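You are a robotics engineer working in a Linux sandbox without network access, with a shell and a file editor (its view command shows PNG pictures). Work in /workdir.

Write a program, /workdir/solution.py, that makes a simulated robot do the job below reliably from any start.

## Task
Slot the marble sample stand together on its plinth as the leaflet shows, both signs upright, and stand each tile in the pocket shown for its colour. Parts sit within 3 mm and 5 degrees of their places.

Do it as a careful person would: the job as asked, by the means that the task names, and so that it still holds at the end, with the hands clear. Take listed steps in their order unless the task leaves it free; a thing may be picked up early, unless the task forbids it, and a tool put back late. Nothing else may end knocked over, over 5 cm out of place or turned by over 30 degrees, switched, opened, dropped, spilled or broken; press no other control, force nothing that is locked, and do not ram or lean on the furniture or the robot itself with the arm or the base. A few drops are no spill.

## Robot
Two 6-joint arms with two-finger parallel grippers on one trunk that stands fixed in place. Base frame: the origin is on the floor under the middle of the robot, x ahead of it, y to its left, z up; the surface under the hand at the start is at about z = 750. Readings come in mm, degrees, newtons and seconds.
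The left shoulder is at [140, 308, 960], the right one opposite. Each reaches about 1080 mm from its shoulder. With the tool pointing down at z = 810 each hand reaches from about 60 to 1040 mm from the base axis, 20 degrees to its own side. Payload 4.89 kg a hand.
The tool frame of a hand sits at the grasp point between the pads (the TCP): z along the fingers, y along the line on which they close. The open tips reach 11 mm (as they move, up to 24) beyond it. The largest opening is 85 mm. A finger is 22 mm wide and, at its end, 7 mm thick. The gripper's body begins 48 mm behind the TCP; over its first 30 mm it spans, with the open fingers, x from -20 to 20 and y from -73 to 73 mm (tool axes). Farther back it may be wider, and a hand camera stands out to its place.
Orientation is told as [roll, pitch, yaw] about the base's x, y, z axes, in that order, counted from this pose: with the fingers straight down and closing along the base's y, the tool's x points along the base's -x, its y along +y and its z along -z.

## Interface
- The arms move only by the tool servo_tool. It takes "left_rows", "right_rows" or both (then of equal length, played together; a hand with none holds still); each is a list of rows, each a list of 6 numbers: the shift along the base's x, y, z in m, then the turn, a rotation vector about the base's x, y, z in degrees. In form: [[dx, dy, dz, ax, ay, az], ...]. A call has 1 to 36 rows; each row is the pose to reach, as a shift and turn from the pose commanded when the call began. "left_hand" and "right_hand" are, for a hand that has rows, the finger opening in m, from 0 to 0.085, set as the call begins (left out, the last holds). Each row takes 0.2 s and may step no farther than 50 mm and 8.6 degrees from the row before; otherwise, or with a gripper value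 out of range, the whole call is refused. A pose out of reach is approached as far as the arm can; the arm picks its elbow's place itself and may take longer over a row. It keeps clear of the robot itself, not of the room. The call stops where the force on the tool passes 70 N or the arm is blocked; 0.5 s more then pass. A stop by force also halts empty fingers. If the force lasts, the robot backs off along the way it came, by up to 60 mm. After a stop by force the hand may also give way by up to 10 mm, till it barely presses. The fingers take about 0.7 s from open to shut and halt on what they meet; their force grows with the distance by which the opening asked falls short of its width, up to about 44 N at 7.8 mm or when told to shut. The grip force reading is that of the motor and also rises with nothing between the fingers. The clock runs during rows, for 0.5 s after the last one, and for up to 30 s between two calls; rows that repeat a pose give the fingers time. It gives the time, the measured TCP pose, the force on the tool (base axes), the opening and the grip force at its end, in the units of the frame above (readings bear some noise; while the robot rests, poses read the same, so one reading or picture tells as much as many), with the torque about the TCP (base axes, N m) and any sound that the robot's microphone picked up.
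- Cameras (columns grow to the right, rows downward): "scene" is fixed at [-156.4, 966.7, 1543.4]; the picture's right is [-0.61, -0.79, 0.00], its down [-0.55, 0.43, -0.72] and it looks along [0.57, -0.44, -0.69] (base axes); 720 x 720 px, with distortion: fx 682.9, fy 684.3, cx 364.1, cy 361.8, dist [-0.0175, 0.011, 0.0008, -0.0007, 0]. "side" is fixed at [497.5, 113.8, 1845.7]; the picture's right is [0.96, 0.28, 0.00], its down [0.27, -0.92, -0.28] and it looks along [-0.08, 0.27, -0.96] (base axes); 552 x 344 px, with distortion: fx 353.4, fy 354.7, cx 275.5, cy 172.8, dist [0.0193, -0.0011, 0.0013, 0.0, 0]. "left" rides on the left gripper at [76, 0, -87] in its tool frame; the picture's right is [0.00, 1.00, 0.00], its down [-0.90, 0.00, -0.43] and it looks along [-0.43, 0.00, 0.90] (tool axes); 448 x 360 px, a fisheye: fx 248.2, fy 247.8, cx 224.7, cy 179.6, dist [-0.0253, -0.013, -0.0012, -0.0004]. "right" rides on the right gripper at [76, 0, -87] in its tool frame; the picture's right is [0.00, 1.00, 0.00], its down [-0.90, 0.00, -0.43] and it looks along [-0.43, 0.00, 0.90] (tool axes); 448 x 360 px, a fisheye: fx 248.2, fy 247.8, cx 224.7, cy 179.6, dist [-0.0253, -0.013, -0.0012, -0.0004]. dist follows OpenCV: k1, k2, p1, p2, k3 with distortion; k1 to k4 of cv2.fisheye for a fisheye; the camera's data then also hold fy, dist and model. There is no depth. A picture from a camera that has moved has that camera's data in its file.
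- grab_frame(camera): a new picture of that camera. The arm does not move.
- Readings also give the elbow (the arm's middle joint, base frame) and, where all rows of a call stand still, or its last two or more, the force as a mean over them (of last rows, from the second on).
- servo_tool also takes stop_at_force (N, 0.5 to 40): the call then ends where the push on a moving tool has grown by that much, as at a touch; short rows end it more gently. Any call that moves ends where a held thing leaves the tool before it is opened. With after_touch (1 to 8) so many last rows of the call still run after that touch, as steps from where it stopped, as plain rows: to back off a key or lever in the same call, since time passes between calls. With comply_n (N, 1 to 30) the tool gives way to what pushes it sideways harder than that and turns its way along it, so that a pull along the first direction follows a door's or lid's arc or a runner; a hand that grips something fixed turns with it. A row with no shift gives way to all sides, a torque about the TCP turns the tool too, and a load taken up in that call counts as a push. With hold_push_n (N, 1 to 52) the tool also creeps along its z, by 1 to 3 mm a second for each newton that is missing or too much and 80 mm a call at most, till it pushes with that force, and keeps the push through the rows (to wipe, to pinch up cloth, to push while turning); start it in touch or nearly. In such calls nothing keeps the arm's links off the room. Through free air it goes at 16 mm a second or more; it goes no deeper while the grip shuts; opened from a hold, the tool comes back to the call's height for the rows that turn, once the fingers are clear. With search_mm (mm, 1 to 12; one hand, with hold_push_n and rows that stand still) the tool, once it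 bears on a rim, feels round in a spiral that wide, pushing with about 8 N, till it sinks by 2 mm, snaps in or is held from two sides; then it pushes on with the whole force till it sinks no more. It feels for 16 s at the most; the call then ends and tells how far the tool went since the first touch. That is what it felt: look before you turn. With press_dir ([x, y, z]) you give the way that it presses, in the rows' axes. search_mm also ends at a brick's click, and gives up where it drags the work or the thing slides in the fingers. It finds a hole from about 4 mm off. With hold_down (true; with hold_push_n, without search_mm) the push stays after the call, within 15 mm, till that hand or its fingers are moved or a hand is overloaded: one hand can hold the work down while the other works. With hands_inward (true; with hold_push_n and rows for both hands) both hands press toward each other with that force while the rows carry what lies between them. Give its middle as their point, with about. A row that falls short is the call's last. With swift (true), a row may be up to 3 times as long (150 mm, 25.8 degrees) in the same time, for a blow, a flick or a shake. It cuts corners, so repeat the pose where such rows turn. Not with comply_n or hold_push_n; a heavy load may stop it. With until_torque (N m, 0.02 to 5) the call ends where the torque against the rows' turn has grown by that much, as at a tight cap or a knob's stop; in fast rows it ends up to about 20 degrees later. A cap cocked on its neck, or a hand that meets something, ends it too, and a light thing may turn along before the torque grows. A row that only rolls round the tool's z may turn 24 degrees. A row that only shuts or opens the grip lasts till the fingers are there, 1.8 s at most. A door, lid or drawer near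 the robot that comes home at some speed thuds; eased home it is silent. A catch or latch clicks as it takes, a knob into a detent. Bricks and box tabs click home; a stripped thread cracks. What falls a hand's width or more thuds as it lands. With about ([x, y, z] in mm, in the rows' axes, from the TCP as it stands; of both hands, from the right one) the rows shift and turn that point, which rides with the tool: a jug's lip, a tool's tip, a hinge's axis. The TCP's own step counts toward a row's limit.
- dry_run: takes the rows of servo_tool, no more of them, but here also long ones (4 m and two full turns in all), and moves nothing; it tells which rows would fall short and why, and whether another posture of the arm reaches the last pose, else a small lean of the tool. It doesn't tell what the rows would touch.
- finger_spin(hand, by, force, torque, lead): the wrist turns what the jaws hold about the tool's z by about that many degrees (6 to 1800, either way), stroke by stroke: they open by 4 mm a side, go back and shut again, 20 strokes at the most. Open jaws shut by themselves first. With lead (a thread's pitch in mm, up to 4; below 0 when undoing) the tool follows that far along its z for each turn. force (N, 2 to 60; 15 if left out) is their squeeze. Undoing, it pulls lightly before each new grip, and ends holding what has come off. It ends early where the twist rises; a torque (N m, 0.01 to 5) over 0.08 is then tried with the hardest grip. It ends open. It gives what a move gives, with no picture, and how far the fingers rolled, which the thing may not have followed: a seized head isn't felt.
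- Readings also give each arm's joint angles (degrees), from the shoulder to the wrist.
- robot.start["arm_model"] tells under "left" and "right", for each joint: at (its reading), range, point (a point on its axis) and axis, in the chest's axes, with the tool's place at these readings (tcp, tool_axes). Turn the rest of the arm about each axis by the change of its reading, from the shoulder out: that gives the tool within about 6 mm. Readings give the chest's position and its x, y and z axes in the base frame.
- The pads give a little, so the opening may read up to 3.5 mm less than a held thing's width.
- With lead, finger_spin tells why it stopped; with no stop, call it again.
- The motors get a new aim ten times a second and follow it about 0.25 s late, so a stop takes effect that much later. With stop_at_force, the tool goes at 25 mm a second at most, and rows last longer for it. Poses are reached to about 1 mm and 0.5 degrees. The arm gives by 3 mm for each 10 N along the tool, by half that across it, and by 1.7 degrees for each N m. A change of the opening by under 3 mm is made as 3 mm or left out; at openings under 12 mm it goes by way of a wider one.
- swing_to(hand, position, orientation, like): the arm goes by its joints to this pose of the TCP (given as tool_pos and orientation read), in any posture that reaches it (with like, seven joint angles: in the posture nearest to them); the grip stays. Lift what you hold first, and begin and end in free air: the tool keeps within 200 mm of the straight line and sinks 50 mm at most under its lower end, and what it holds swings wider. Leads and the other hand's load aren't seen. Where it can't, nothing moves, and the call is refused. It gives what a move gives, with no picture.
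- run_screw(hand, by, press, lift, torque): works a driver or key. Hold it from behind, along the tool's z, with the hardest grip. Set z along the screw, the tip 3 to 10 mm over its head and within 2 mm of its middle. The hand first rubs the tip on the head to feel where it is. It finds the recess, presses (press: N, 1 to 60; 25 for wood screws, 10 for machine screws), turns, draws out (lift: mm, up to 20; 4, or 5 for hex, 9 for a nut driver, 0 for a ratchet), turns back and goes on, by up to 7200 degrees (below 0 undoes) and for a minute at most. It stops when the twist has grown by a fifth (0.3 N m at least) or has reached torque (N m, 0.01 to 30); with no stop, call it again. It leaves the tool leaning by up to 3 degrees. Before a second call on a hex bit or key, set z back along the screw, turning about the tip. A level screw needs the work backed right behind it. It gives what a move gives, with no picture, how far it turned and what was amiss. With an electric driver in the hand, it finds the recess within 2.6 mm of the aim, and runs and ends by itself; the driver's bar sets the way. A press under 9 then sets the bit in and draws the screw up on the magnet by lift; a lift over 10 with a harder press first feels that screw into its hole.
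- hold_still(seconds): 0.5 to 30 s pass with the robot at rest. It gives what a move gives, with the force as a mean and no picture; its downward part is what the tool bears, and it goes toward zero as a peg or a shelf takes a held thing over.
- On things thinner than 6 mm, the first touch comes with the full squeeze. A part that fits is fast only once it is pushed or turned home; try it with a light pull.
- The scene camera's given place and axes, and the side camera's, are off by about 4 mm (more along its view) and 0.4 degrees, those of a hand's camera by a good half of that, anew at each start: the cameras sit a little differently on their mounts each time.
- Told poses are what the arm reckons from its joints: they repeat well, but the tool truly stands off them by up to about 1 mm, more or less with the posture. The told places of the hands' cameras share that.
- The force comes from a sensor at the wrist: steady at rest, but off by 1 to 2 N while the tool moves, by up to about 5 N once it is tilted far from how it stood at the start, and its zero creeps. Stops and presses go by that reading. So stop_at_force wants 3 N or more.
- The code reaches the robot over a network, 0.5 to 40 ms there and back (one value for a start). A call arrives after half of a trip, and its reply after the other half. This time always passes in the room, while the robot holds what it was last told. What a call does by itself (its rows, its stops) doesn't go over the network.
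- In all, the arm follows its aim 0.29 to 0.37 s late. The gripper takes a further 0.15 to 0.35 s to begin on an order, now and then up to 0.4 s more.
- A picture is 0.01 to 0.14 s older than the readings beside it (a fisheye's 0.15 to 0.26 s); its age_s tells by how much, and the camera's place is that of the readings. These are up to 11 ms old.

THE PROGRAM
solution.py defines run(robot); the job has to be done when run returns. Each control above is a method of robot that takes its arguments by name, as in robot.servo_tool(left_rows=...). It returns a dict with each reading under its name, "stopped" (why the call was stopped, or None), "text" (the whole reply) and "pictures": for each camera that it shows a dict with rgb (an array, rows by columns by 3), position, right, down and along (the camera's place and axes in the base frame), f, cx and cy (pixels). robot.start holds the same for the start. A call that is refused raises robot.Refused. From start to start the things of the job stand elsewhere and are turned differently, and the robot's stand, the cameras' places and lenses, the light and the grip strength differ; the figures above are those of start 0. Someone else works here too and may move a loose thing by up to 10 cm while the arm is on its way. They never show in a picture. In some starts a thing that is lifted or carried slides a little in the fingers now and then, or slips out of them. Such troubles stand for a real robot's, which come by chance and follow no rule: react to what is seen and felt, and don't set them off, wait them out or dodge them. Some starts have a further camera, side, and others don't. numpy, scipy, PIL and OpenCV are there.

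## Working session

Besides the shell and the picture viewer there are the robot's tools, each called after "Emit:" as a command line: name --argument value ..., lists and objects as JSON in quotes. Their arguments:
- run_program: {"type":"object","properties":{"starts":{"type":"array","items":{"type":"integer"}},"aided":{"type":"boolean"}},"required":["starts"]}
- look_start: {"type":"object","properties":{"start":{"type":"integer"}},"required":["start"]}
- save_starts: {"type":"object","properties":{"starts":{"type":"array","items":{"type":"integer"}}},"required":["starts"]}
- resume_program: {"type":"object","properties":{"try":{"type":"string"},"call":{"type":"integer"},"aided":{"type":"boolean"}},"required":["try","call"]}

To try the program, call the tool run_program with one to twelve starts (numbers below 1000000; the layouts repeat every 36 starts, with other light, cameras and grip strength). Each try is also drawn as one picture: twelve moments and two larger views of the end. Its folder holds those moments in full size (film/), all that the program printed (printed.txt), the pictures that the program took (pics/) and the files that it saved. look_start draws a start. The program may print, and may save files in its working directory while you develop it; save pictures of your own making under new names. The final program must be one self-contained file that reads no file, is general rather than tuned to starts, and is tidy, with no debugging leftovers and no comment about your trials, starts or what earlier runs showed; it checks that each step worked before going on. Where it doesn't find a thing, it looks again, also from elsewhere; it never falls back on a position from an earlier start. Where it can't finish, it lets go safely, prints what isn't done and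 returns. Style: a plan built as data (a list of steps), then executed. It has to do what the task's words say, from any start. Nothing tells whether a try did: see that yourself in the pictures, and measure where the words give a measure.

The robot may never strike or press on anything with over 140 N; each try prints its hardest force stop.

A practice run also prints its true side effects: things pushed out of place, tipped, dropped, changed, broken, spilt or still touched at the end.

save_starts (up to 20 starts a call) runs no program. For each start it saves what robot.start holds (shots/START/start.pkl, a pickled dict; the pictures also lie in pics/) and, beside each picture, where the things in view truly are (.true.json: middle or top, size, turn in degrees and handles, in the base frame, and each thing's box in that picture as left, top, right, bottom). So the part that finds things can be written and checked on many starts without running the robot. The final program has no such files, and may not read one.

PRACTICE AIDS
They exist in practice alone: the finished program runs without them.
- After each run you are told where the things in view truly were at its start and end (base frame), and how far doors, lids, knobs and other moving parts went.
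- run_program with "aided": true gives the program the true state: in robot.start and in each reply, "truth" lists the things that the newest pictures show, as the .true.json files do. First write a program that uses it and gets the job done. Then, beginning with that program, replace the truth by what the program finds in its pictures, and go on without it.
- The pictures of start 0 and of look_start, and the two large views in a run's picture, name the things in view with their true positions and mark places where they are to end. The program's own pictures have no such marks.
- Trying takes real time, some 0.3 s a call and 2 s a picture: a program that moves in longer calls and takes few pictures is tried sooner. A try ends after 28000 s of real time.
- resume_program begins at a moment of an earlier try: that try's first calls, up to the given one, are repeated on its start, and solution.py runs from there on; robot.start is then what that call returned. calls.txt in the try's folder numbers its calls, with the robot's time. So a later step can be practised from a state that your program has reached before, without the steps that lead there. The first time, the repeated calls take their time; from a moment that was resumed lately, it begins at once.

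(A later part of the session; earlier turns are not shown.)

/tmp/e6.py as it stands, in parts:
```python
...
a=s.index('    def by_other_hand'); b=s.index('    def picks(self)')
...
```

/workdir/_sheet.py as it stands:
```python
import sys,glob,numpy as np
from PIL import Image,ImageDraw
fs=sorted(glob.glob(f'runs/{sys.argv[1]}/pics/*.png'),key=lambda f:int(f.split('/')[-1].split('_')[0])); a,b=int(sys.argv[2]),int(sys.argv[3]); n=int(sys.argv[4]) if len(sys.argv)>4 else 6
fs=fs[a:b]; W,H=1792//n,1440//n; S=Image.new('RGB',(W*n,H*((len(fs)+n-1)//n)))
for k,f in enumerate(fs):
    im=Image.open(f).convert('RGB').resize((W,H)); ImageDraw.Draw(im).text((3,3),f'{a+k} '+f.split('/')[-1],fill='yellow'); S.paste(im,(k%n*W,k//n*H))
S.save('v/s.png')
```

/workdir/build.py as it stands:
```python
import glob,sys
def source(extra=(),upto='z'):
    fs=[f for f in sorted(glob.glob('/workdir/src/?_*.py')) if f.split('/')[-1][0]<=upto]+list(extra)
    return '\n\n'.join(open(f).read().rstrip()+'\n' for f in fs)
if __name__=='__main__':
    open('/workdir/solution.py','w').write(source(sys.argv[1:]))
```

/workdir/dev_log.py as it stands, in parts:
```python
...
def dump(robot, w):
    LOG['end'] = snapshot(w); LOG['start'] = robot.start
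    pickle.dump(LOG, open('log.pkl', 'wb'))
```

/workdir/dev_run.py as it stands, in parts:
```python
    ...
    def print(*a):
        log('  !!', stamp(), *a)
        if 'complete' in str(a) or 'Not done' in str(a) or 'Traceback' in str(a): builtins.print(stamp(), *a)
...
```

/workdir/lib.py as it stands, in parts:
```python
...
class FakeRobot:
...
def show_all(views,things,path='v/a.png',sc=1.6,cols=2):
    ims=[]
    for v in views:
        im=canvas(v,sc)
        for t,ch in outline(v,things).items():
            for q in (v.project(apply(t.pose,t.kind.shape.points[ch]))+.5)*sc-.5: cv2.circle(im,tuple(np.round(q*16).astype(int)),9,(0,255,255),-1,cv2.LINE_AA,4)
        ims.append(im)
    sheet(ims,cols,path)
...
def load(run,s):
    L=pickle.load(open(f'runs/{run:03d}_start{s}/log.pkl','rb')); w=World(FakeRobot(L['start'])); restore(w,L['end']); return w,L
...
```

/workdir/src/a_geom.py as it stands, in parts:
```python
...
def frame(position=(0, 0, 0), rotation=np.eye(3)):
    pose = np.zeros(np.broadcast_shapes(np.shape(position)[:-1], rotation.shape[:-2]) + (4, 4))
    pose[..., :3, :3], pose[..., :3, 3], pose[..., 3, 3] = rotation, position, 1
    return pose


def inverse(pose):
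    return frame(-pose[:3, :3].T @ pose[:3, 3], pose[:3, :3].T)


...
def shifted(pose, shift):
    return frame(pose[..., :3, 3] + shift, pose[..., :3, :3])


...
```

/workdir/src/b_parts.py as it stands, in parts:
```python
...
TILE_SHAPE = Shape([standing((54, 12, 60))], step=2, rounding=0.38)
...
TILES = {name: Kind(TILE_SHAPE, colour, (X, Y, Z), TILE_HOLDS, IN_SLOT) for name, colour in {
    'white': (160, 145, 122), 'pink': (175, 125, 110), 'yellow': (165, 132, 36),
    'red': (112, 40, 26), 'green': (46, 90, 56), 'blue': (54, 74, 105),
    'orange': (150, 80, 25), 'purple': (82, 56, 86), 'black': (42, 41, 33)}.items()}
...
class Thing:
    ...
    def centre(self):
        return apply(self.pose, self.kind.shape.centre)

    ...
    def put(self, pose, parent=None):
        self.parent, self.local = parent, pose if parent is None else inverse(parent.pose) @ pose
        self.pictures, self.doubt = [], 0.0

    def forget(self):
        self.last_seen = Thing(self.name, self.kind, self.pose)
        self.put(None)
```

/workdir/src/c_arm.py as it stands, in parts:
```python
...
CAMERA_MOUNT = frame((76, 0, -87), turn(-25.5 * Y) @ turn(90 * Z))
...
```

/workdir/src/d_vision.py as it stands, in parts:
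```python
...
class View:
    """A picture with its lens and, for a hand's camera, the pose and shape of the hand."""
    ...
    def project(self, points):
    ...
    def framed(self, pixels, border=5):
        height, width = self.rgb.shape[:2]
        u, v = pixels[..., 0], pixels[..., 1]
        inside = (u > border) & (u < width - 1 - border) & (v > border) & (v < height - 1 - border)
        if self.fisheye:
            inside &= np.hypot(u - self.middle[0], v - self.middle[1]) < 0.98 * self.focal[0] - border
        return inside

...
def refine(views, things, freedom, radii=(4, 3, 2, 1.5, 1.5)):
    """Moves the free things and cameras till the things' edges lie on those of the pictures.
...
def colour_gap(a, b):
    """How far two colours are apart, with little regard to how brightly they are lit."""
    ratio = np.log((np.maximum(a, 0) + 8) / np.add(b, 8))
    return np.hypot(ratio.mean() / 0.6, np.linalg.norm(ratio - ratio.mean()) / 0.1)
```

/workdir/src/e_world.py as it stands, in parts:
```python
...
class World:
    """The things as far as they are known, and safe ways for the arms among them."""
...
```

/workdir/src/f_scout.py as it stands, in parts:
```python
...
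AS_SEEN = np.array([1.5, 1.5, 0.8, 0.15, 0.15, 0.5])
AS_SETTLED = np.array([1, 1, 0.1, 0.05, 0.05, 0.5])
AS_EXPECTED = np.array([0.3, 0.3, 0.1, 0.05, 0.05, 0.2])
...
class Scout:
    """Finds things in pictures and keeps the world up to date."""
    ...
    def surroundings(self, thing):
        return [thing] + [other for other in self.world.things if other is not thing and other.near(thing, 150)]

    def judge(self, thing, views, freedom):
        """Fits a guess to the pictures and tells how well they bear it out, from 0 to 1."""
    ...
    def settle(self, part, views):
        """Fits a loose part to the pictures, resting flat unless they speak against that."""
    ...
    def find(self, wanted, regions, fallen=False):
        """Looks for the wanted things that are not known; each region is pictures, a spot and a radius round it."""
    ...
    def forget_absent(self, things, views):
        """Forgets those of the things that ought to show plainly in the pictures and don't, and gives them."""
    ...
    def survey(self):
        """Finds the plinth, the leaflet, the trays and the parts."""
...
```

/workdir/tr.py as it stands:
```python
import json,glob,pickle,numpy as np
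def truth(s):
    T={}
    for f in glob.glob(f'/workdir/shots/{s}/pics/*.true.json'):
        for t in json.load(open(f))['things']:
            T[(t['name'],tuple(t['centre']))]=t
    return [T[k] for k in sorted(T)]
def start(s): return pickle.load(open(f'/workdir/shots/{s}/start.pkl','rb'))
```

View /workdir/v/s1.png

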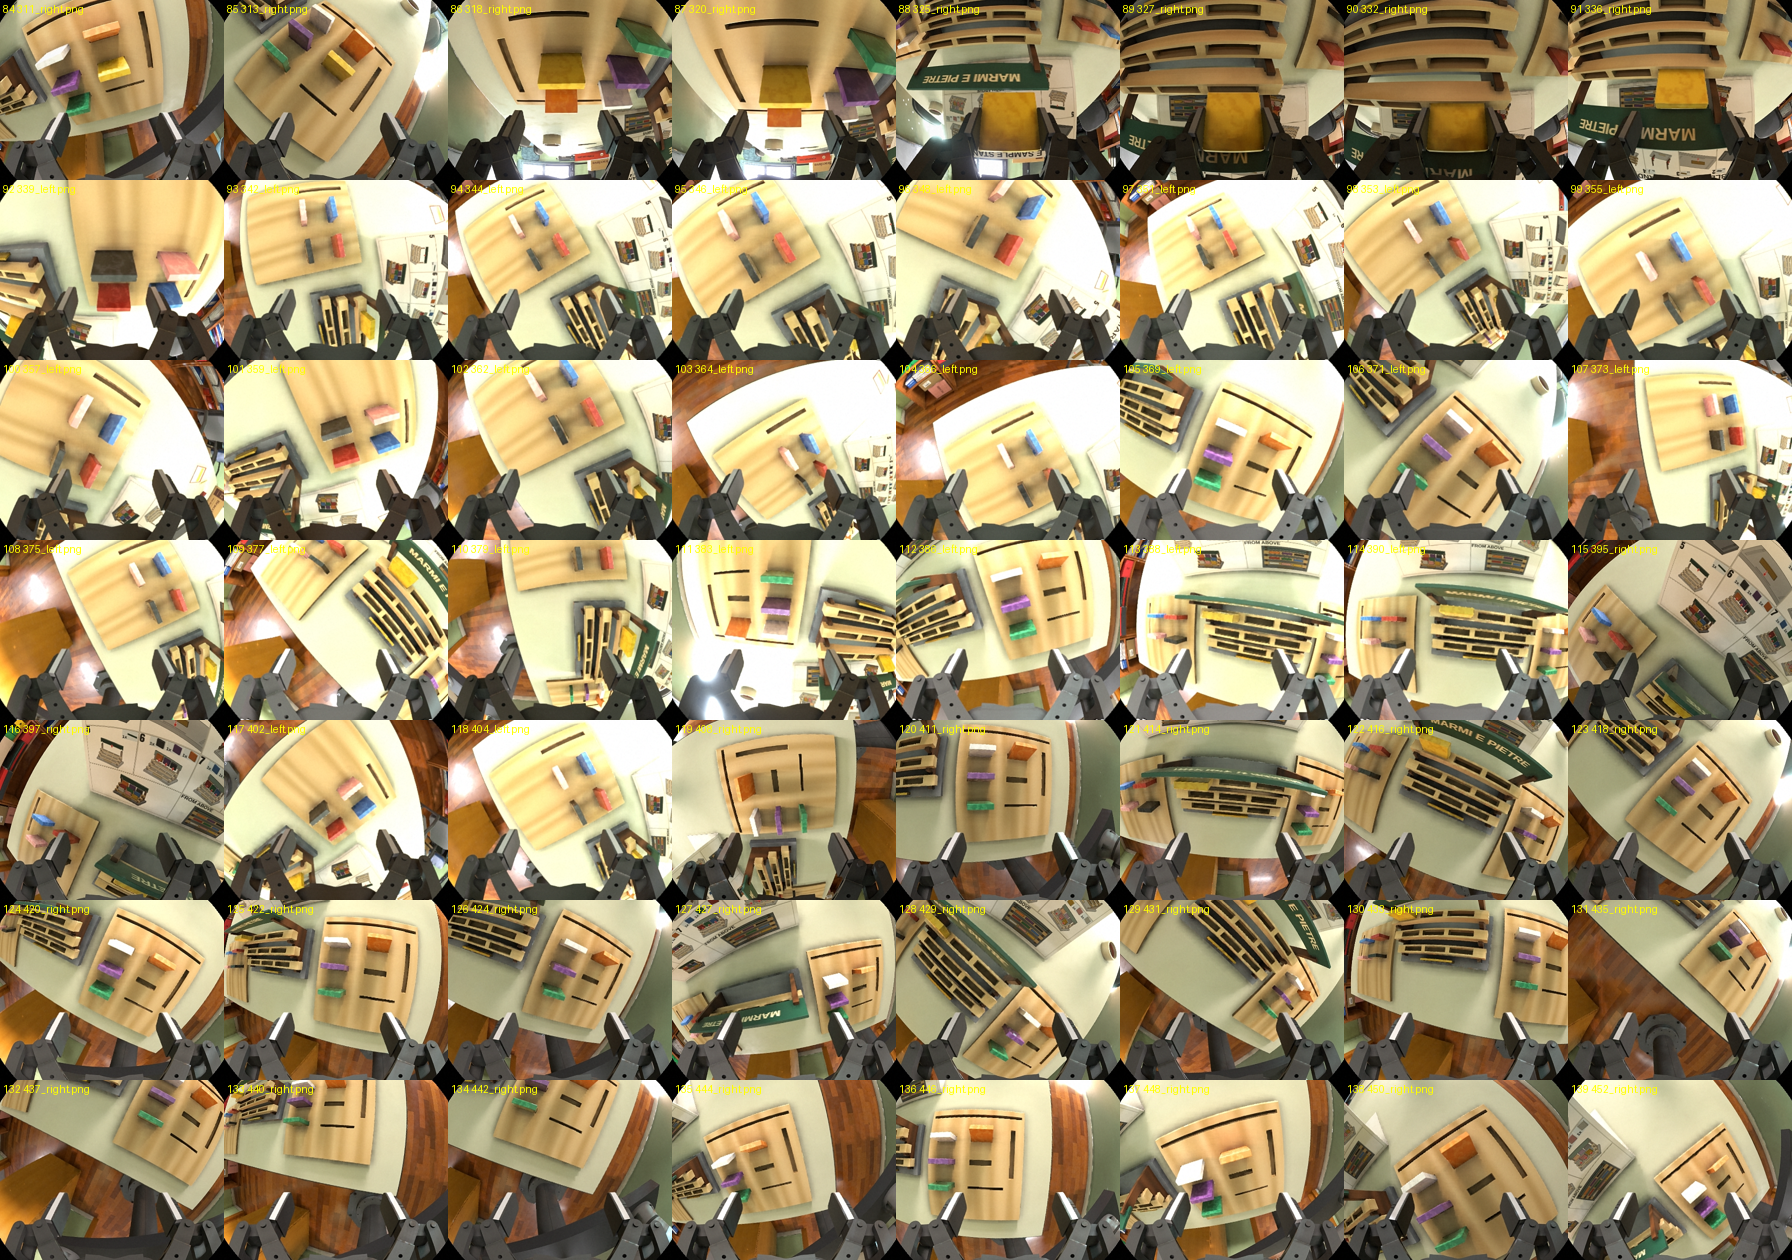

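View /workdir/v/s2.png

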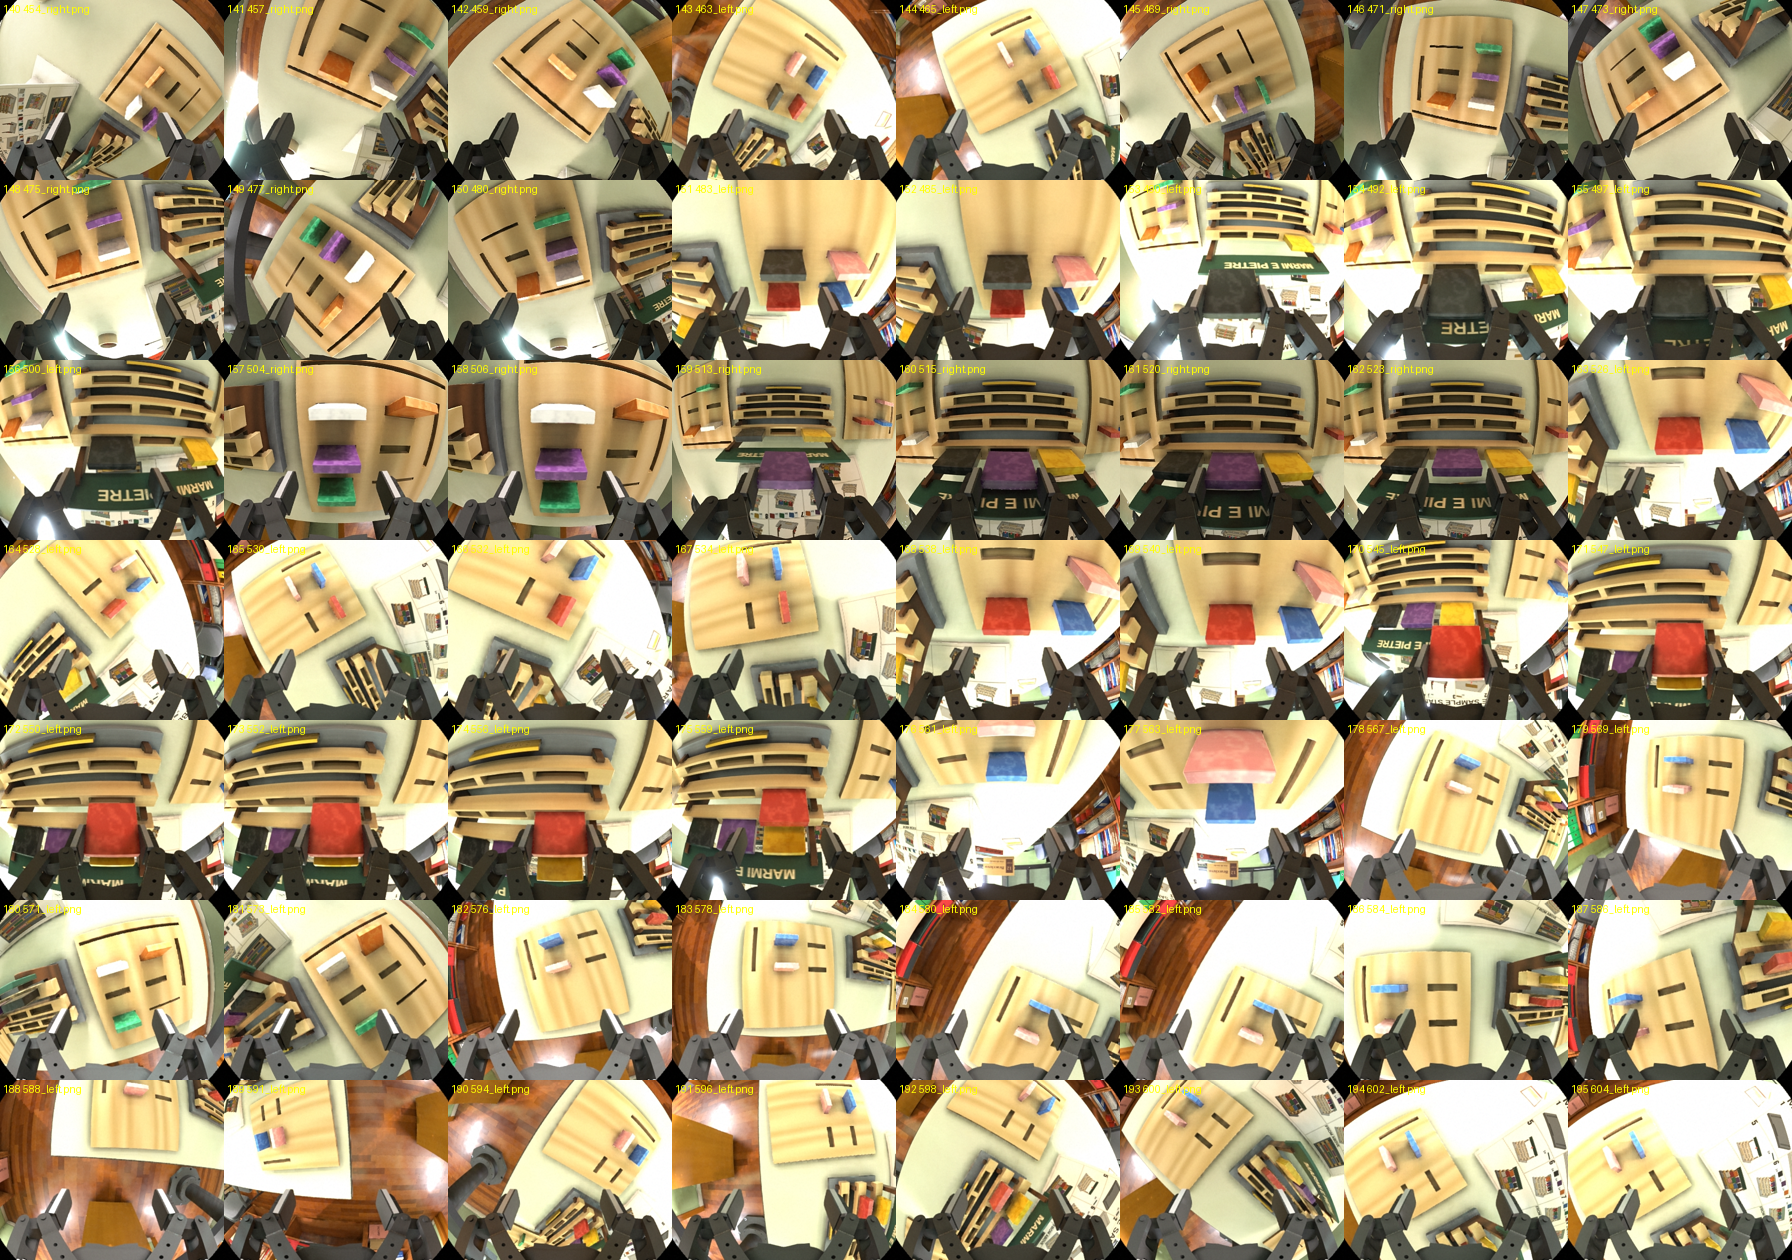

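Emit:
save_starts --starts '[59]'

```text
shots/59: start.pkl, pics/000_scene.true.json, pics/000_right.true.json, pics/000_left.true.json, pics/000_side.true.json
```

```bash
cd /workdir; cat lib.py | head -30; cat > _59.py <<'E'
from lib import *
import json
from PIL import Image
RUN=sys.argv[1]; S=RUN.split('start')[1]
st=pickle.load(open(f'shots/{S}/start.pkl','rb')); w=World(FakeRobot(st)); sc=Scout(w)
def cam(p): return frame(p['position'],Rotation.from_matrix(np.transpose([p[k] for k in('right','down','along')])).as_matrix())
M={a.name:inverse(a.pose)@cam(st['pictures'][a.name]) for a in w.arms}
fs=sorted(glob.glob(f'runs/{RUN}/pics/*.png'),key=lambda f:int(f.split('/')[-1].split('_')[0])); off=len([f for f in fs if '/000_' in f])
def get(k,opening=85):
    f=fs[k]; p=json.load(open(f[:-3]+'json')); p['rgb']=np.array(Image.open(f).convert('RGB')); a=w.arms['right' in f]
    a.pose=cam(p)@inverse(M[a.name]); a.opening=opening; return View(p,a)
def tiles():
    for t in w.parts:
        if t.kind.shape is TILE_SHAPE: print('  ',t.name,t.known and t.centre.round(1),t.known and np.round(t.shown),t.known and [(n,round(colour_gap(t.shown,TILES[n].colour),1)) for n in sorted(TILES,key=lambda n:colour_gap(t.shown,TILES[n].colour))[:3]])
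if __name__=='__main__':
    it=iter(range(off,999))
    w.inspect=lambda *a,**k: get(next(it)); w.face_ahead=lambda:None
    def seek(spot): print('SEEK',[p.name for p in (*w.trays,*w.parts) if not p.known])
    sc.seek=seek; sc.survey(); tiles(); print(next(it),[a.balance for a in w.arms],[(inverse(CAMERA_MOUNT)@a.camera.local).round(3) for a in w.arms]); print([(t.name,t.known and t.centre.round(1)) for t in (w.plinth,*w.trays,*w.parts[:7])])
    every=[w.plinth,w.leaflet,*w.trays,*w.parts]
    pickle.dump(dict(things=[(t.local,t.shown) for t in every],arms=[(a.camera.local,a.balance,a.calibrated) for a in w.arms]),open(f'/tmp/s{S}.pkl','wb'))
E
python _sheet.py 032_start59 68 92 8; time python _59.py 032_start59
```

```text
import os; os.environ["OMP_NUM_THREADS"]=os.environ["OPENBLAS_NUM_THREADS"]="1"
import build,time,pickle,glob,sys,os
open('/tmp/sol_%d.py'%os.getpid(),'w').write(build.source())
exec(compile(build.source(),'/tmp/sol_%d.py'%os.getpid(),'exec'))
from show import sheet
import tr
np.set_printoptions(precision=2,suppress=True,linewidth=200)
class FakeRobot:
    def __init__(s,st): s.start=st
def draw(im,view,kind,pose,sc=1,col=(0,255,0)):
    P=apply(pose,kind.shape.points); P=P[~hidden(blocks(kind.shape.boxes,pose),view.eye,P)]
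    for q in (view.project(P)+.5)*sc-.5: cv2.circle(im,tuple(np.round(np.clip(q,-999,9999)*16).astype(int)),10,col,-1,cv2.LINE_AA,4)
def canvas(view,sc=1): return cv2.resize(np.clip(view.rgb,0,255).astype(np.uint8),None,fx=sc,fy=sc,interpolation=cv2.INTER_CUBIC)
def kind_of(name):
    for k,v in (('plinth',PLINTH),('side',SIDE),('rail',RAIL),('header',HEADER),('plate',PLATE)):
        if k in name: return v
    return TILES[name.split()[0]] if 'tile' in name else None
def load_survey(s,run='008'):
    st,pics=pickle.load(open(f'runs/{run}_start{s}/survey.pkl','rb')); w=World(FakeRobot(st)); V=[]
    for h,T,o,p,tag in pics:
        a=w.arms[h=='right']; a.pose=T; a.opening=o; v=View(p,a); v.tag=tag; v.hand=h; V.append(v)
    return w,V
def show_all(views,things,path='v/a.png',sc=1.6,cols=2):
    ims=[]
    for v in views:
        im=canvas(v,sc)
        for t,ch in outline(v,things).items():
            for q in (v.project(apply(t.pose,t.kind.shape.points[ch]))+.5)*sc-.5: cv2.circle(im,tuple(np.round(q*16).astype(int)),9,(0,255,255),-1,cv2.LINE_AA,4)
        ims.append(im)
    sheet(ims,cols,path)
   white tile [ 678.3 -227.4  784. ] [192. 174. 142.] [('white', np.float64(0.4)), ('pink', np.float64(1.7)), ('black', np.float64(2.3))]
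   pink tile [1006.   227.8  784. ] [247. 183. 157.] [('pink', np.float64(0.6)), ('white', np.float64(1.6)), ('black', np.float64(3.2))]
   yellow tile [ 568.8 -253.5  784.1] [150. 118.  34.] [('yellow', np.float64(0.5)), ('orange', np.float64(2.6)), ('red', np.float64(5.9))]
   red tile [993.7 110.1 784.1] [176.  88.  56.] [('red', np.float64(2.2)), ('orange', np.float64(4.4)), ('pink', np.float64(4.4))]
   green tile [ 591.8 -143.   784. ] [ 67. 108.  63.] [('green', np.float64(1.6)), ('black', np.float64(3.4)), ('white', np.float64(3.9))]
   blue tile [1057.6  180.7  784. ] [108. 138. 177.] [('blue', np.float64(1.3)), ('purple', np.float64(4.3)), ('green', np.float64(4.9))]
   orange tile [ 612.1 -295.6  784. ] [139.  73.  27.] [('orange', np.float64(1.1)), ('yellow', np.float64(3.0)), ('red', np.float64(3.6))]
   purple tile [ 635.5 -185.3  784.1] [92. 68. 76.] [('purple', np.float64(2.1)), ('white', np.float64(2.1)), ('pink', np.float64(2.2))]
   black tile [941.3 156.9 784.1] [82. 72. 50.] [('white', np.float64(1.8)), ('black', np.float64(1.9)), ('pink', np.float64(2.0))]
16 [array([0.98, 1.  , 1.02]), array([0.97, 1.  , 1.03])] [array([[ 1.  , -0.  ,  0.  ,  0.06],
       [ 0.  ,  1.  ,  0.  , -1.23],
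       [-0.  , -0.  ,  1.  , -0.48],
       [ 0.  ,  0.  ,  0.  ,  1.  ]]), array([[ 1.  , -0.  ,  0.  ,  0.22],
       [ 0.  ,  1.  ,  0.  , -1.82],
       [-0.  , -0.  ,  1.  ,  8.19],
       [ 0.  ,  0.  ,  0.  ,  1.  ]])]
[('plinth', array([812.9, -54.2, 760.2])), ('tray', array([983.8, 219.2, 757.8])), ('tray', array([ 568.4, -224.4,  756.2])), ('brass plate', array([ 511.6, -218.5,  767. ])), ('header sign', array([ 671.5, -326.5,  779. ])), ('side', array([ 530.4, -328.1,  829.1])), ('side', array([1100.1,  250.7,  829. ])), ('rail', array([940.9, 258.3, 776.2])), ('rail', array([898.5, 296.7, 776. ])), ('rail', array([ 435.7, -177.1,  774.6]))]
real	0m35.923s
user	0m35.248s
sys	0m0.521s
```

View /workdir/v/s.png

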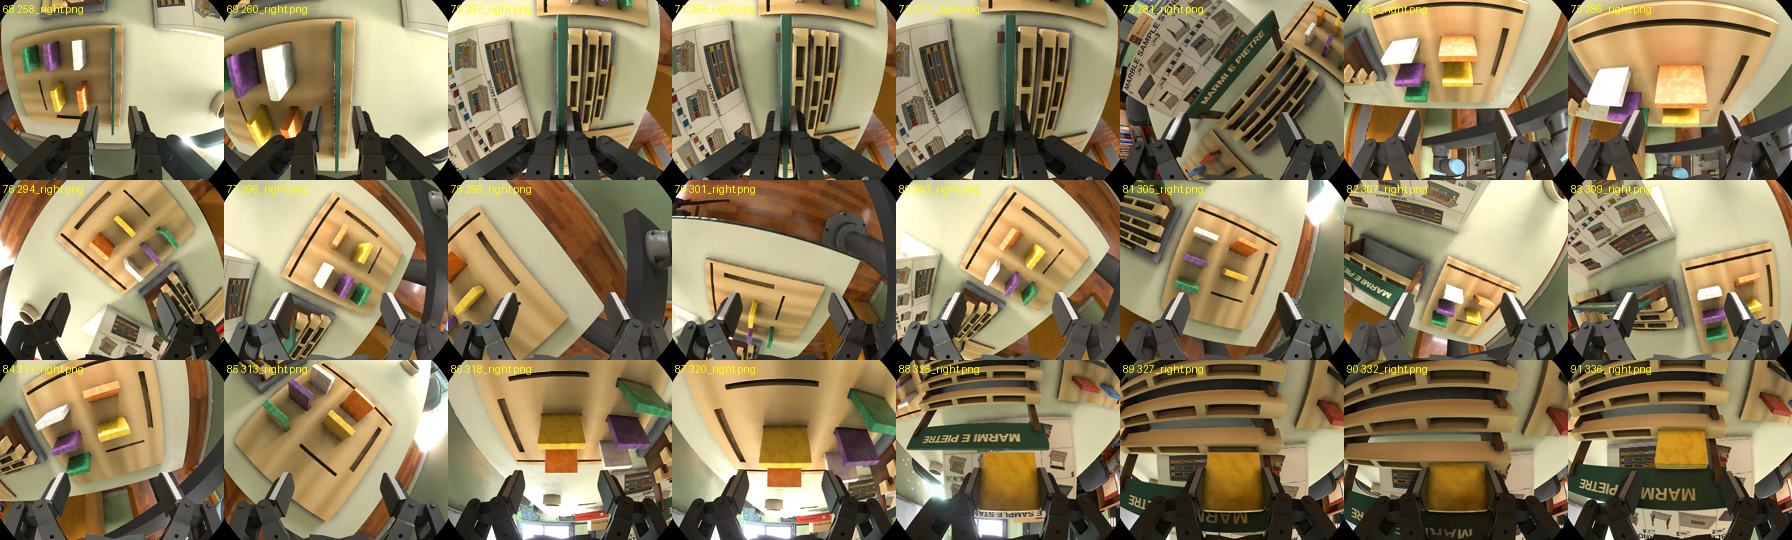

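```bash
cd /workdir; nproc; cp -r src src_ctx10; grep -n -A8 "def forget\|def near" src/b_parts.py; cat > _59b.py <<'E'
import sys; mode=sys.argv[1]; sys.argv[1]='032_start59'
from _59 import *
D=pickle.load(open('/tmp/s59.pkl','rb'))
for t,(l,s) in zip([w.plinth,w.leaflet,*w.trays,*w.parts],D['things']): t.local,t.shown=l,s
for a,(l,b,c) in zip(w.arms,D['arms']): a.camera.local,a.balance,a.calibrated=l,b,c
P={t.name:t for t in w.parts}
for t in w.parts[:7]: t.put(shifted(t.pose,2000*X),w.plinth)
sc.named=True; w.slab
if mode=='orange':
    o=P['orange tile']; c=o.centre; o.local=shifted(o.pose,40*Z); o.forget()
    for ks in ((76,77),(80,81)):
        V=[get(k) for k in ks]; print('absent',[t.name for t in sc.forget_absent(w.loose,V)])
        sc.find(w.unfitted,[(V,c,250)],fallen=True); tiles()
        if w.surveyed: break
    if o.known: print('close',sc.judge(o,[get(80),get(81)],AS_SEEN))
else:
    for name,ks,own in (('black tile',[92],(10,11)),('red tile',[163],(10,11)),('blue tile',[176,177],(10,11))):
        if name=='red tile': P['black tile'].local=shifted(P['black tile'].pose,2000*X)
        if name=='blue tile': P['red tile'].local=shifted(P['red tile'].pose,2000*X)
        p=P[name]; p.pictures=[get(k) for k in (4,5,8,9,10,11)]; V=[]
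        for k in ks:
            V.append(get(k,75)); sc.settle(p,p.pictures+V); m=sc.judge(p,V,AS_SETTLED)
            print(name,k,p.centre,'merit',m,refine(V[-1:],sc.surroundings(p),{p:AS_EXPECTED},(2,1.5,1.5))[p])
            near=[o for o in w.loose if o is not p and o.near(p,30)]
            print('   ',{o.name:np.round(v,2) for o,v in refine(V[-1:],w.things,{o:AS_EXPECTED for o in near},(1.5,1.5)).items()} if near else None)
        show_all(V[-1:],w.loose,f'v/c_{name[:3]}.png',2,1)
E
(timeout 200 python _59b.py orange > /tmp/o.txt 2>&1 &) ; timeout 200 python _59b.py left; sleep 5; cat /tmp/o.txt
```

```text
2
166:    def near(self, other, distance):
167-        sizes = sum(np.linalg.norm(thing.kind.shape.size) for thing in (self, other))
168-        return np.linalg.norm(self.centre - other.centre) < distance + sizes / 2
169-
170-    def put(self, pose, parent=None):
171-        self.parent, self.local = parent, pose if parent is None else inverse(parent.pose) @ pose
172-        self.pictures, self.doubt = [], 0.0
173-
174:    def forget(self):
175-        self.last_seen = Thing(self.name, self.kind, self.pose)
176-        self.put(None)
black tile 92 [941.26 157.22 784.05] merit 0.6895091250574951 (np.float64(0.8410014971604592), np.float64(304.26225875381533))
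    {'plinth': array([0., 0.]), 'leaflet': array([0., 0.]), 'tray': array([0., 0.]), 'brass plate': array([0., 0.]), 'header sign': array([0., 0.]), 'side': array([0., 0.]), 'rail': array([0., 0.]), 'white tile': array([0., 0.]), 'pink tile': array([  0.74, 281.43]), 'yellow tile': array([0., 0.]), 'red tile': array([  0.89, 228.76]), 'green tile': array([0., 0.]), 'blue tile': array([0., 0.]), 'orange tile': array([0., 0.]), 'purple tile': array([0., 0.]), 'black tile': array([0., 0.])}
red tile 163 [993.86 110.14 784.14] merit 0.7159358296455648 (np.float64(0.7956612928487447), np.float64(314.57667709722716))
    {'plinth': array([0., 0.]), 'leaflet': array([0., 0.]), 'tray': array([0., 0.]), 'brass plate': array([0., 0.]), 'header sign': array([0., 0.]), 'side': array([0., 0.]), 'rail': array([0., 0.]), 'white tile': array([0., 0.]), 'pink tile': array([0., 0.]), 'yellow tile': array([0., 0.]), 'red tile': array([0., 0.]), 'green tile': array([0., 0.]), 'blue tile': array([  0.49, 289.26]), 'orange tile': array([0., 0.]), 'purple tile': array([0., 0.]), 'black tile': array([0., 0.])}
blue tile 176 [1057.1   181.    783.94] merit 0.747449030957048 (np.float64(0.8671139913381538), np.float64(270.19103246821317))
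    {'plinth': array([0., 0.]), 'leaflet': array([0., 0.]), 'tray': array([0., 0.]), 'brass plate': array([0., 0.]), 'header sign': array([0., 0.]), 'side': array([0., 0.]), 'rail': array([0., 0.]), 'white tile': array([0., 0.]), 'pink tile': array([  0.64, 263.36]), 'yellow tile': array([0., 0.]), 'red tile': array([0., 0.]), 'green tile': array([0., 0.]), 'blue tile': array([0., 0.]), 'orange tile': array([0., 0.]), 'purple tile': array([0., 0.]), 'black tile': array([0., 0.])}
blue tile 177 [1056.95  181.22  784.2 ] merit 0.7702341773895129 (np.float64(0.7966580982486667), np.float64(339.94535521495624))
    {'plinth': array([0., 0.]), 'leaflet': array([0., 0.]), 'tray': array([0., 0.]), 'brass plate': array([0., 0.]), 'header sign': array([0., 0.]), 'side': array([0., 0.]), 'rail': array([0., 0.]), 'white tile': array([0., 0.]), 'pink tile': array([  0.5 , 525.95]), 'yellow tile': array([0., 0.]), 'red tile': array([0., 0.]), 'green tile': array([0., 0.]), 'blue tile': array([0., 0.]), 'orange tile': array([0., 0.]), 'purple tile': array([0., 0.]), 'black tile': array([0., 0.])}
absent []
   white tile [ 678.3 -227.2  784.1] [192. 174. 142.] [('white', np.float64(0.4)), ('pink', np.float64(1.7)), ('black', np.float64(2.3))]
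   pink tile [1006.   227.8  784. ] [247. 183. 157.] [('pink', np.float64(0.6)), ('white', np.float64(1.6)), ('black', np.float64(3.2))]
   yellow tile [ 568.7 -253.4  784.1] [150. 118.  34.] [('yellow', np.float64(0.5)), ('orange', np.float64(2.6)), ('red', np.float64(5.9))]
   red tile [993.7 110.1 784.1] [176.  88.  56.] [('red', np.float64(2.2)), ('orange', np.float64(4.4)), ('pink', np.float64(4.4))]
   green tile [ 591.7 -142.8  784. ] [ 67. 108.  63.] [('green', np.float64(1.6)), ('black', np.float64(3.4)), ('white', np.float64(3.9))]
   blue tile [1057.6  180.7  784. ] [108. 138. 177.] [('blue', np.float64(1.3)), ('purple', np.float64(4.3)), ('green', np.float64(4.9))]
   orange tile [ 413.8 -381.6  777.9] [80. 49. 25.] [('red', np.float64(3.4)), ('orange', np.float64(4.3)), ('pink', np.float64(4.4))]
   purple tile [ 635.4 -185.1  784.2] [92. 68. 76.] [('purple', np.float64(2.1)), ('white', np.float64(2.1)), ('pink', np.float64(2.2))]
   black tile [941.2 156.9 784.1] [82. 72. 50.] [('white', np.float64(1.8)), ('black', np.float64(1.9)), ('pink', np.float64(2.0))]
close 0.40357738464949355
```

```bash
cd /workdir; cat > _59c.py <<'E'
import sys; mode=sys.argv[1]; sys.argv[1]='032_start59'
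from _59 import *
D=pickle.load(open('/tmp/s59.pkl','rb'))
for t,(l,s) in zip([w.plinth,w.leaflet,*w.trays,*w.parts],D['things']): t.local,t.shown=l,s
for a,(l,b,c) in zip(w.arms,D['arms']): a.camera.local,a.balance,a.calibrated=l,b,c
P={t.name:t for t in w.parts}
for t in w.parts[:7]: t.put(shifted(t.pose,2000*X),w.plinth)
sc.named=True
def brief(): print('   ',[(t.name[:-5],t.known and tuple(t.centre[:2].round().astype(int).tolist()),t.known and np.round(t.shown).astype(int).tolist()) for t in w.parts[7:]],flush=True)
os_=Scout.sightings
def sightings(self,kind,views,around,radius,fallen):
    r=os_(self,kind,views,around,radius,fallen)
    print('  sight',[t.name for t in w.parts if t.kind is kind][0],[(round(float(m),2),g.centre.round().tolist(),g.shown.round().tolist()) for m,g in sorted(r,key=lambda x:-x[0])[:3]],flush=True)
    return r
Scout.sightings=sightings
if mode=='orange':
    o=P['orange tile']; c=o.centre; o.local=shifted(o.pose,40*Z); o.forget()
    for ks in ((76,77),(80,81)):
        V=[get(k) for k in ks]; print('absent',[t.name for t in sc.forget_absent(w.loose,V)])
        sc.find(w.unfitted,[(V,c,250)],fallen=True); brief()
        if ks[0]==76: o.local=None
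    for t in (o,P['yellow tile']):
        if t.known: print('close',t.name,[round(sc.judge(t,[get(k),get(k+1)],AS_SEEN),2) for k in (80,82,84)])
else:
    p=P['black tile']; c=p.centre; pose=p.pose
    p.pictures=[v for v in map(get,range(4,16)) if v.framed(v.project(c))]; V=[get(92,75)]
    sc.settle(p,p.pictures+V); m=sc.judge(p,V,AS_SETTLED); print(p.centre,m,refine(V[-1:],sc.surroundings(p),{p:AS_EXPECTED},(2,1.5,1.5))[p])
    p.forget()
    for ks in ((93,94),):
        V=[get(k) for k in ks]; print('absent',[t.name for t in sc.forget_absent(w.loose+w.trays,V)])
        sc.find(w.unfitted,[(V,c,250)],fallen=True); brief()
        if p.known: print('close',sc.judge(p,[get(95),get(96)],AS_SEEN))
E
(timeout 100 python _59c.py orange > /tmp/o.txt 2>&1 &) ; timeout 100 python _59c.py left; sleep 4; cat /tmp/o.txt; grep -n "shown" src/d_vision.py; sed -n '/^def refine/,/^def surface/p' src/d_vision.py
```

```text
[941.26 157.22 784.05] 0.6903258187567765 (np.float64(0.8413778015000044), np.float64(301.14233553711074))
absent []
  sight black tile [(0.79, [942.0, 157.0, 785.0], [89.0, 90.0, 77.0]), (0.79, [941.0, 158.0, 785.0], [89.0, 90.0, 77.0]), (0.79, [942.0, 162.0, 784.0], [88.0, 89.0, 77.0])]
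    [('white', (678, -227), [192, 174, 142]), ('pink', (1006, 228), [247, 183, 157]), ('yellow', (569, -254), [150, 118, 34]), ('red', (994, 110), [176, 88, 56]), ('green', (592, -143), [67, 108, 63]), ('blue', (1058, 181), [108, 138, 177]), ('orange', (612, -296), [139, 73, 27]), ('purple', (635, -185), [92, 68, 76]), ('black', (942, 157), [89, 90, 77])]
close 0.8151093781537626
absent []
  sight orange tile [(0.58, [414.0, -382.0, 778.0], [80.0, 49.0, 25.0]), (0.57, [414.0, -355.0, 780.0], [99.0, 62.0, 30.0]), (0.57, [408.0, -378.0, 777.0], [80.0, 49.0, 25.0])]
    [('white', (678, -227), [192, 174, 142]), ('pink', (1006, 228), [247, 183, 157]), ('yellow', (569, -253), [150, 118, 34]), ('red', (994, 110), [176, 88, 56]), ('green', (592, -143), [67, 108, 63]), ('blue', (1058, 181), [108, 138, 177]), ('orange', (414, -382), [80, 49, 25]), ('purple', (635, -185), [92, 68, 76]), ('black', (941, 157), [82, 72, 50])]
absent []
  sight orange tile [(0.53, [624.0, -309.0, 781.0], [247.0, 211.0, 130.0]), (0.48, [617.0, -302.0, 781.0], [179.0, 100.0, 37.0]), (0.48, [471.0, -481.0, 757.0], [132.0, 77.0, 38.0])]
    [('white', (678, -227), [192, 174, 142]), ('pink', (1006, 228), [247, 183, 157]), ('yellow', (569, -253), [150, 118, 34]), ('red', (994, 110), [176, 88, 56]), ('green', (592, -143), [67, 108, 63]), ('blue', (1058, 181), [108, 138, 177]), ('orange', False, False), ('purple', (635, -185), [92, 68, 76]), ('black', (941, 157), [82, 72, 50])]
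close yellow tile [np.float64(0.74), np.float64(0.7), np.float64(0.78)]
153:            shown = np.mean([~hidden(solids, eye, spots) for eye in eyes], axis=0)
154:            good = np.flatnonzero((shown > 0.3) & (spots[:, 2] > lowest))
291:    shown = np.flatnonzero(view.framed(pixels, 7) & (np.linalg.norm(ways, axis=1) > 0.15) & (points[:, 2] > floors))
292:    shown = shown[~hidden(solids, view.eye, points[shown])]
293:    pairs = shown[cKDTree(pixels[shown]).query_pairs(4.0, output_type='ndarray')]
299:    shown = np.setdiff1d(shown, i[crowded])
300:    return {thing: numbers[shown[owners[shown] == k]] for k, thing in enumerate(things)}
335:            clear *= np.minimum(0.15 + 2 * likeness(within, thing.shown), 1)
347:                for view, shown in zip(views, outlines) for thing, chosen in shown.items()
375:        shown = np.flatnonzero(view.framed(pixels) & (facing > 0.25) & (points[:, 2] > thing.floor))
376:        shown = shown[~hidden(np.vstack([solids, view.fingers]), view.eye, points[shown])]
377:        if len(shown):
378:            colours.append(view.colours(pixels[shown]))
379:            areas.append(facing[shown] * (view.focal[0] / np.linalg.norm(view.eye - points[shown], axis=1)) ** 2)
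def refine(views, things, freedom, radii=(4, 3, 2, 1.5, 1.5)):
    """Moves the free things and cameras till the things' edges lie on those of the pictures.

    freedom gives for each how far it may be off: shifts and turns along the axes of its parent, or their covariance.
    The points of one straight edge err together, so a long edge counts for little more than a short one.
    Returns for each thing the share of its outline that is matched, and that outline's length in pixels.
    """
    free = list(freedom)
    stiffness = np.linalg.inv(block_diag(*(np.diag(f ** 2) if f.ndim == 1 else f for f in freedom.values())))
    total = np.zeros(6 * len(free))

    def pivot(body):
        return np.zeros(3) if body.kind and isinstance(body.parent, Arm) else body.local[:3, 3]

    def compare(view, thing, chosen, movers, radius):
        shape, pose = thing.kind.shape, thing.pose
        points = apply(pose, shape.points[chosen])
        pixels = view.project(points)
        flow = (view.project(points[:, None] + 0.1 * np.eye(3)) - pixels[:, None]) / 0.1
        ways = np.einsum('nk,nkj->nj', shape.tangents[chosen] @ pose[:3, :3].T, flow)
        normals, lengths = unit(ways[:, ::-1] * (-1, 1)), np.linalg.norm(ways, axis=1) * shape.step
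        pull, slopes = dot(flow, normals[:, None]), np.zeros((len(points), len(free), 6))
        for body in movers:
            parent = view.tool if body is view.camera else body.parent.pose if body.parent else np.eye(4)
            local = (-pull if body is view.camera else pull) @ parent[:3, :3]
            lever = apply(inverse(parent), points) - pivot(body)
            slopes[:, free.index(body)] = np.hstack([local, np.radians(np.cross(lever, local))])
        creases = (dot(shape.normals[chosen], ((view.eye - points) @ pose[:3, :3])[:, None]) > 0).all(axis=1)
        offsets, clear = nearest_edges(view, pixels, normals, radius)
        outward = ~creases * dot(pull @ pose[:3, :3], shape.normals[chosen].sum(axis=1))
        if isinstance(thing.parent, Arm):
            within = view.colours(pixels + (offsets - 3 * np.sign(outward))[:, None] * normals)
            clear *= np.minimum(0.15 + 2 * likeness(within, thing.shown), 1)
        offsets += shape.rounding * outward
        lines, trust = shape.lines[chosen], clear * np.minimum(lengths / 2, 2)
        bias = np.sqrt(PIXEL_BIAS ** 2 + SHAPE_BIAS ** 2 * dot(pull, pull))
        trust /= 1 + np.bincount(lines, trust)[lines] * bias ** 2
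        return (slopes.reshape(len(points), -1), offsets, bias, clear, trust, creases, lengths,
                1 / (1 + np.bincount(lines, lengths)[lines] / LONG_EDGE), [things.index(thing)] * len(points))

    for stage, radius in enumerate(radii):
        if stage in (0, len(radii) - 2):
            outlines = [outline(view, things) for view in views]
        rows = [compare(view, thing, chosen, movers, radius)
                for view, shown in zip(views, outlines) for thing, chosen in shown.items()
                for movers in [[body for body in (thing, thing.parent, view.camera) if body in freedom]]
                if movers and len(chosen) >= 3]
        if not rows:
            return {thing: (0.0, 0.0) for thing in things}
        slopes, offsets, bias, clear, trust, creases, lengths, shares, owners = map(np.concatenate, zip(*rows))
        step = np.zeros_like(total)
        for _ in range(6):
            weights = trust / (1 + ((offsets - slopes @ step) / (radius / 4)) ** 2) ** 1.5
            step = np.linalg.solve((slopes.T * weights) @ slopes + stiffness,
                                   (slopes.T * weights) @ offsets - stiffness @ total)
        total += step
        for body, change in zip(free, step.reshape(-1, 6)):
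            body.local = frame(pivot(body) + change[:3], turn(change[3:])) @ frame(-pivot(body)) @ body.local
    matched = lengths * np.minimum(2 * clear, 1) * np.exp(-((offsets - slopes @ step) / (4 * bias)) ** 2)
    lengths = np.where(creases, matched + 0.3 * (lengths - matched), lengths)
    matched, weighed, lengths = (np.bincount(owners, w, len(things))
                                 for w in (shares * matched, shares * lengths, lengths))
    return dict(zip(things, zip(matched / (weighed + 1e-6), lengths)))


def surface(thing, views, things):
```

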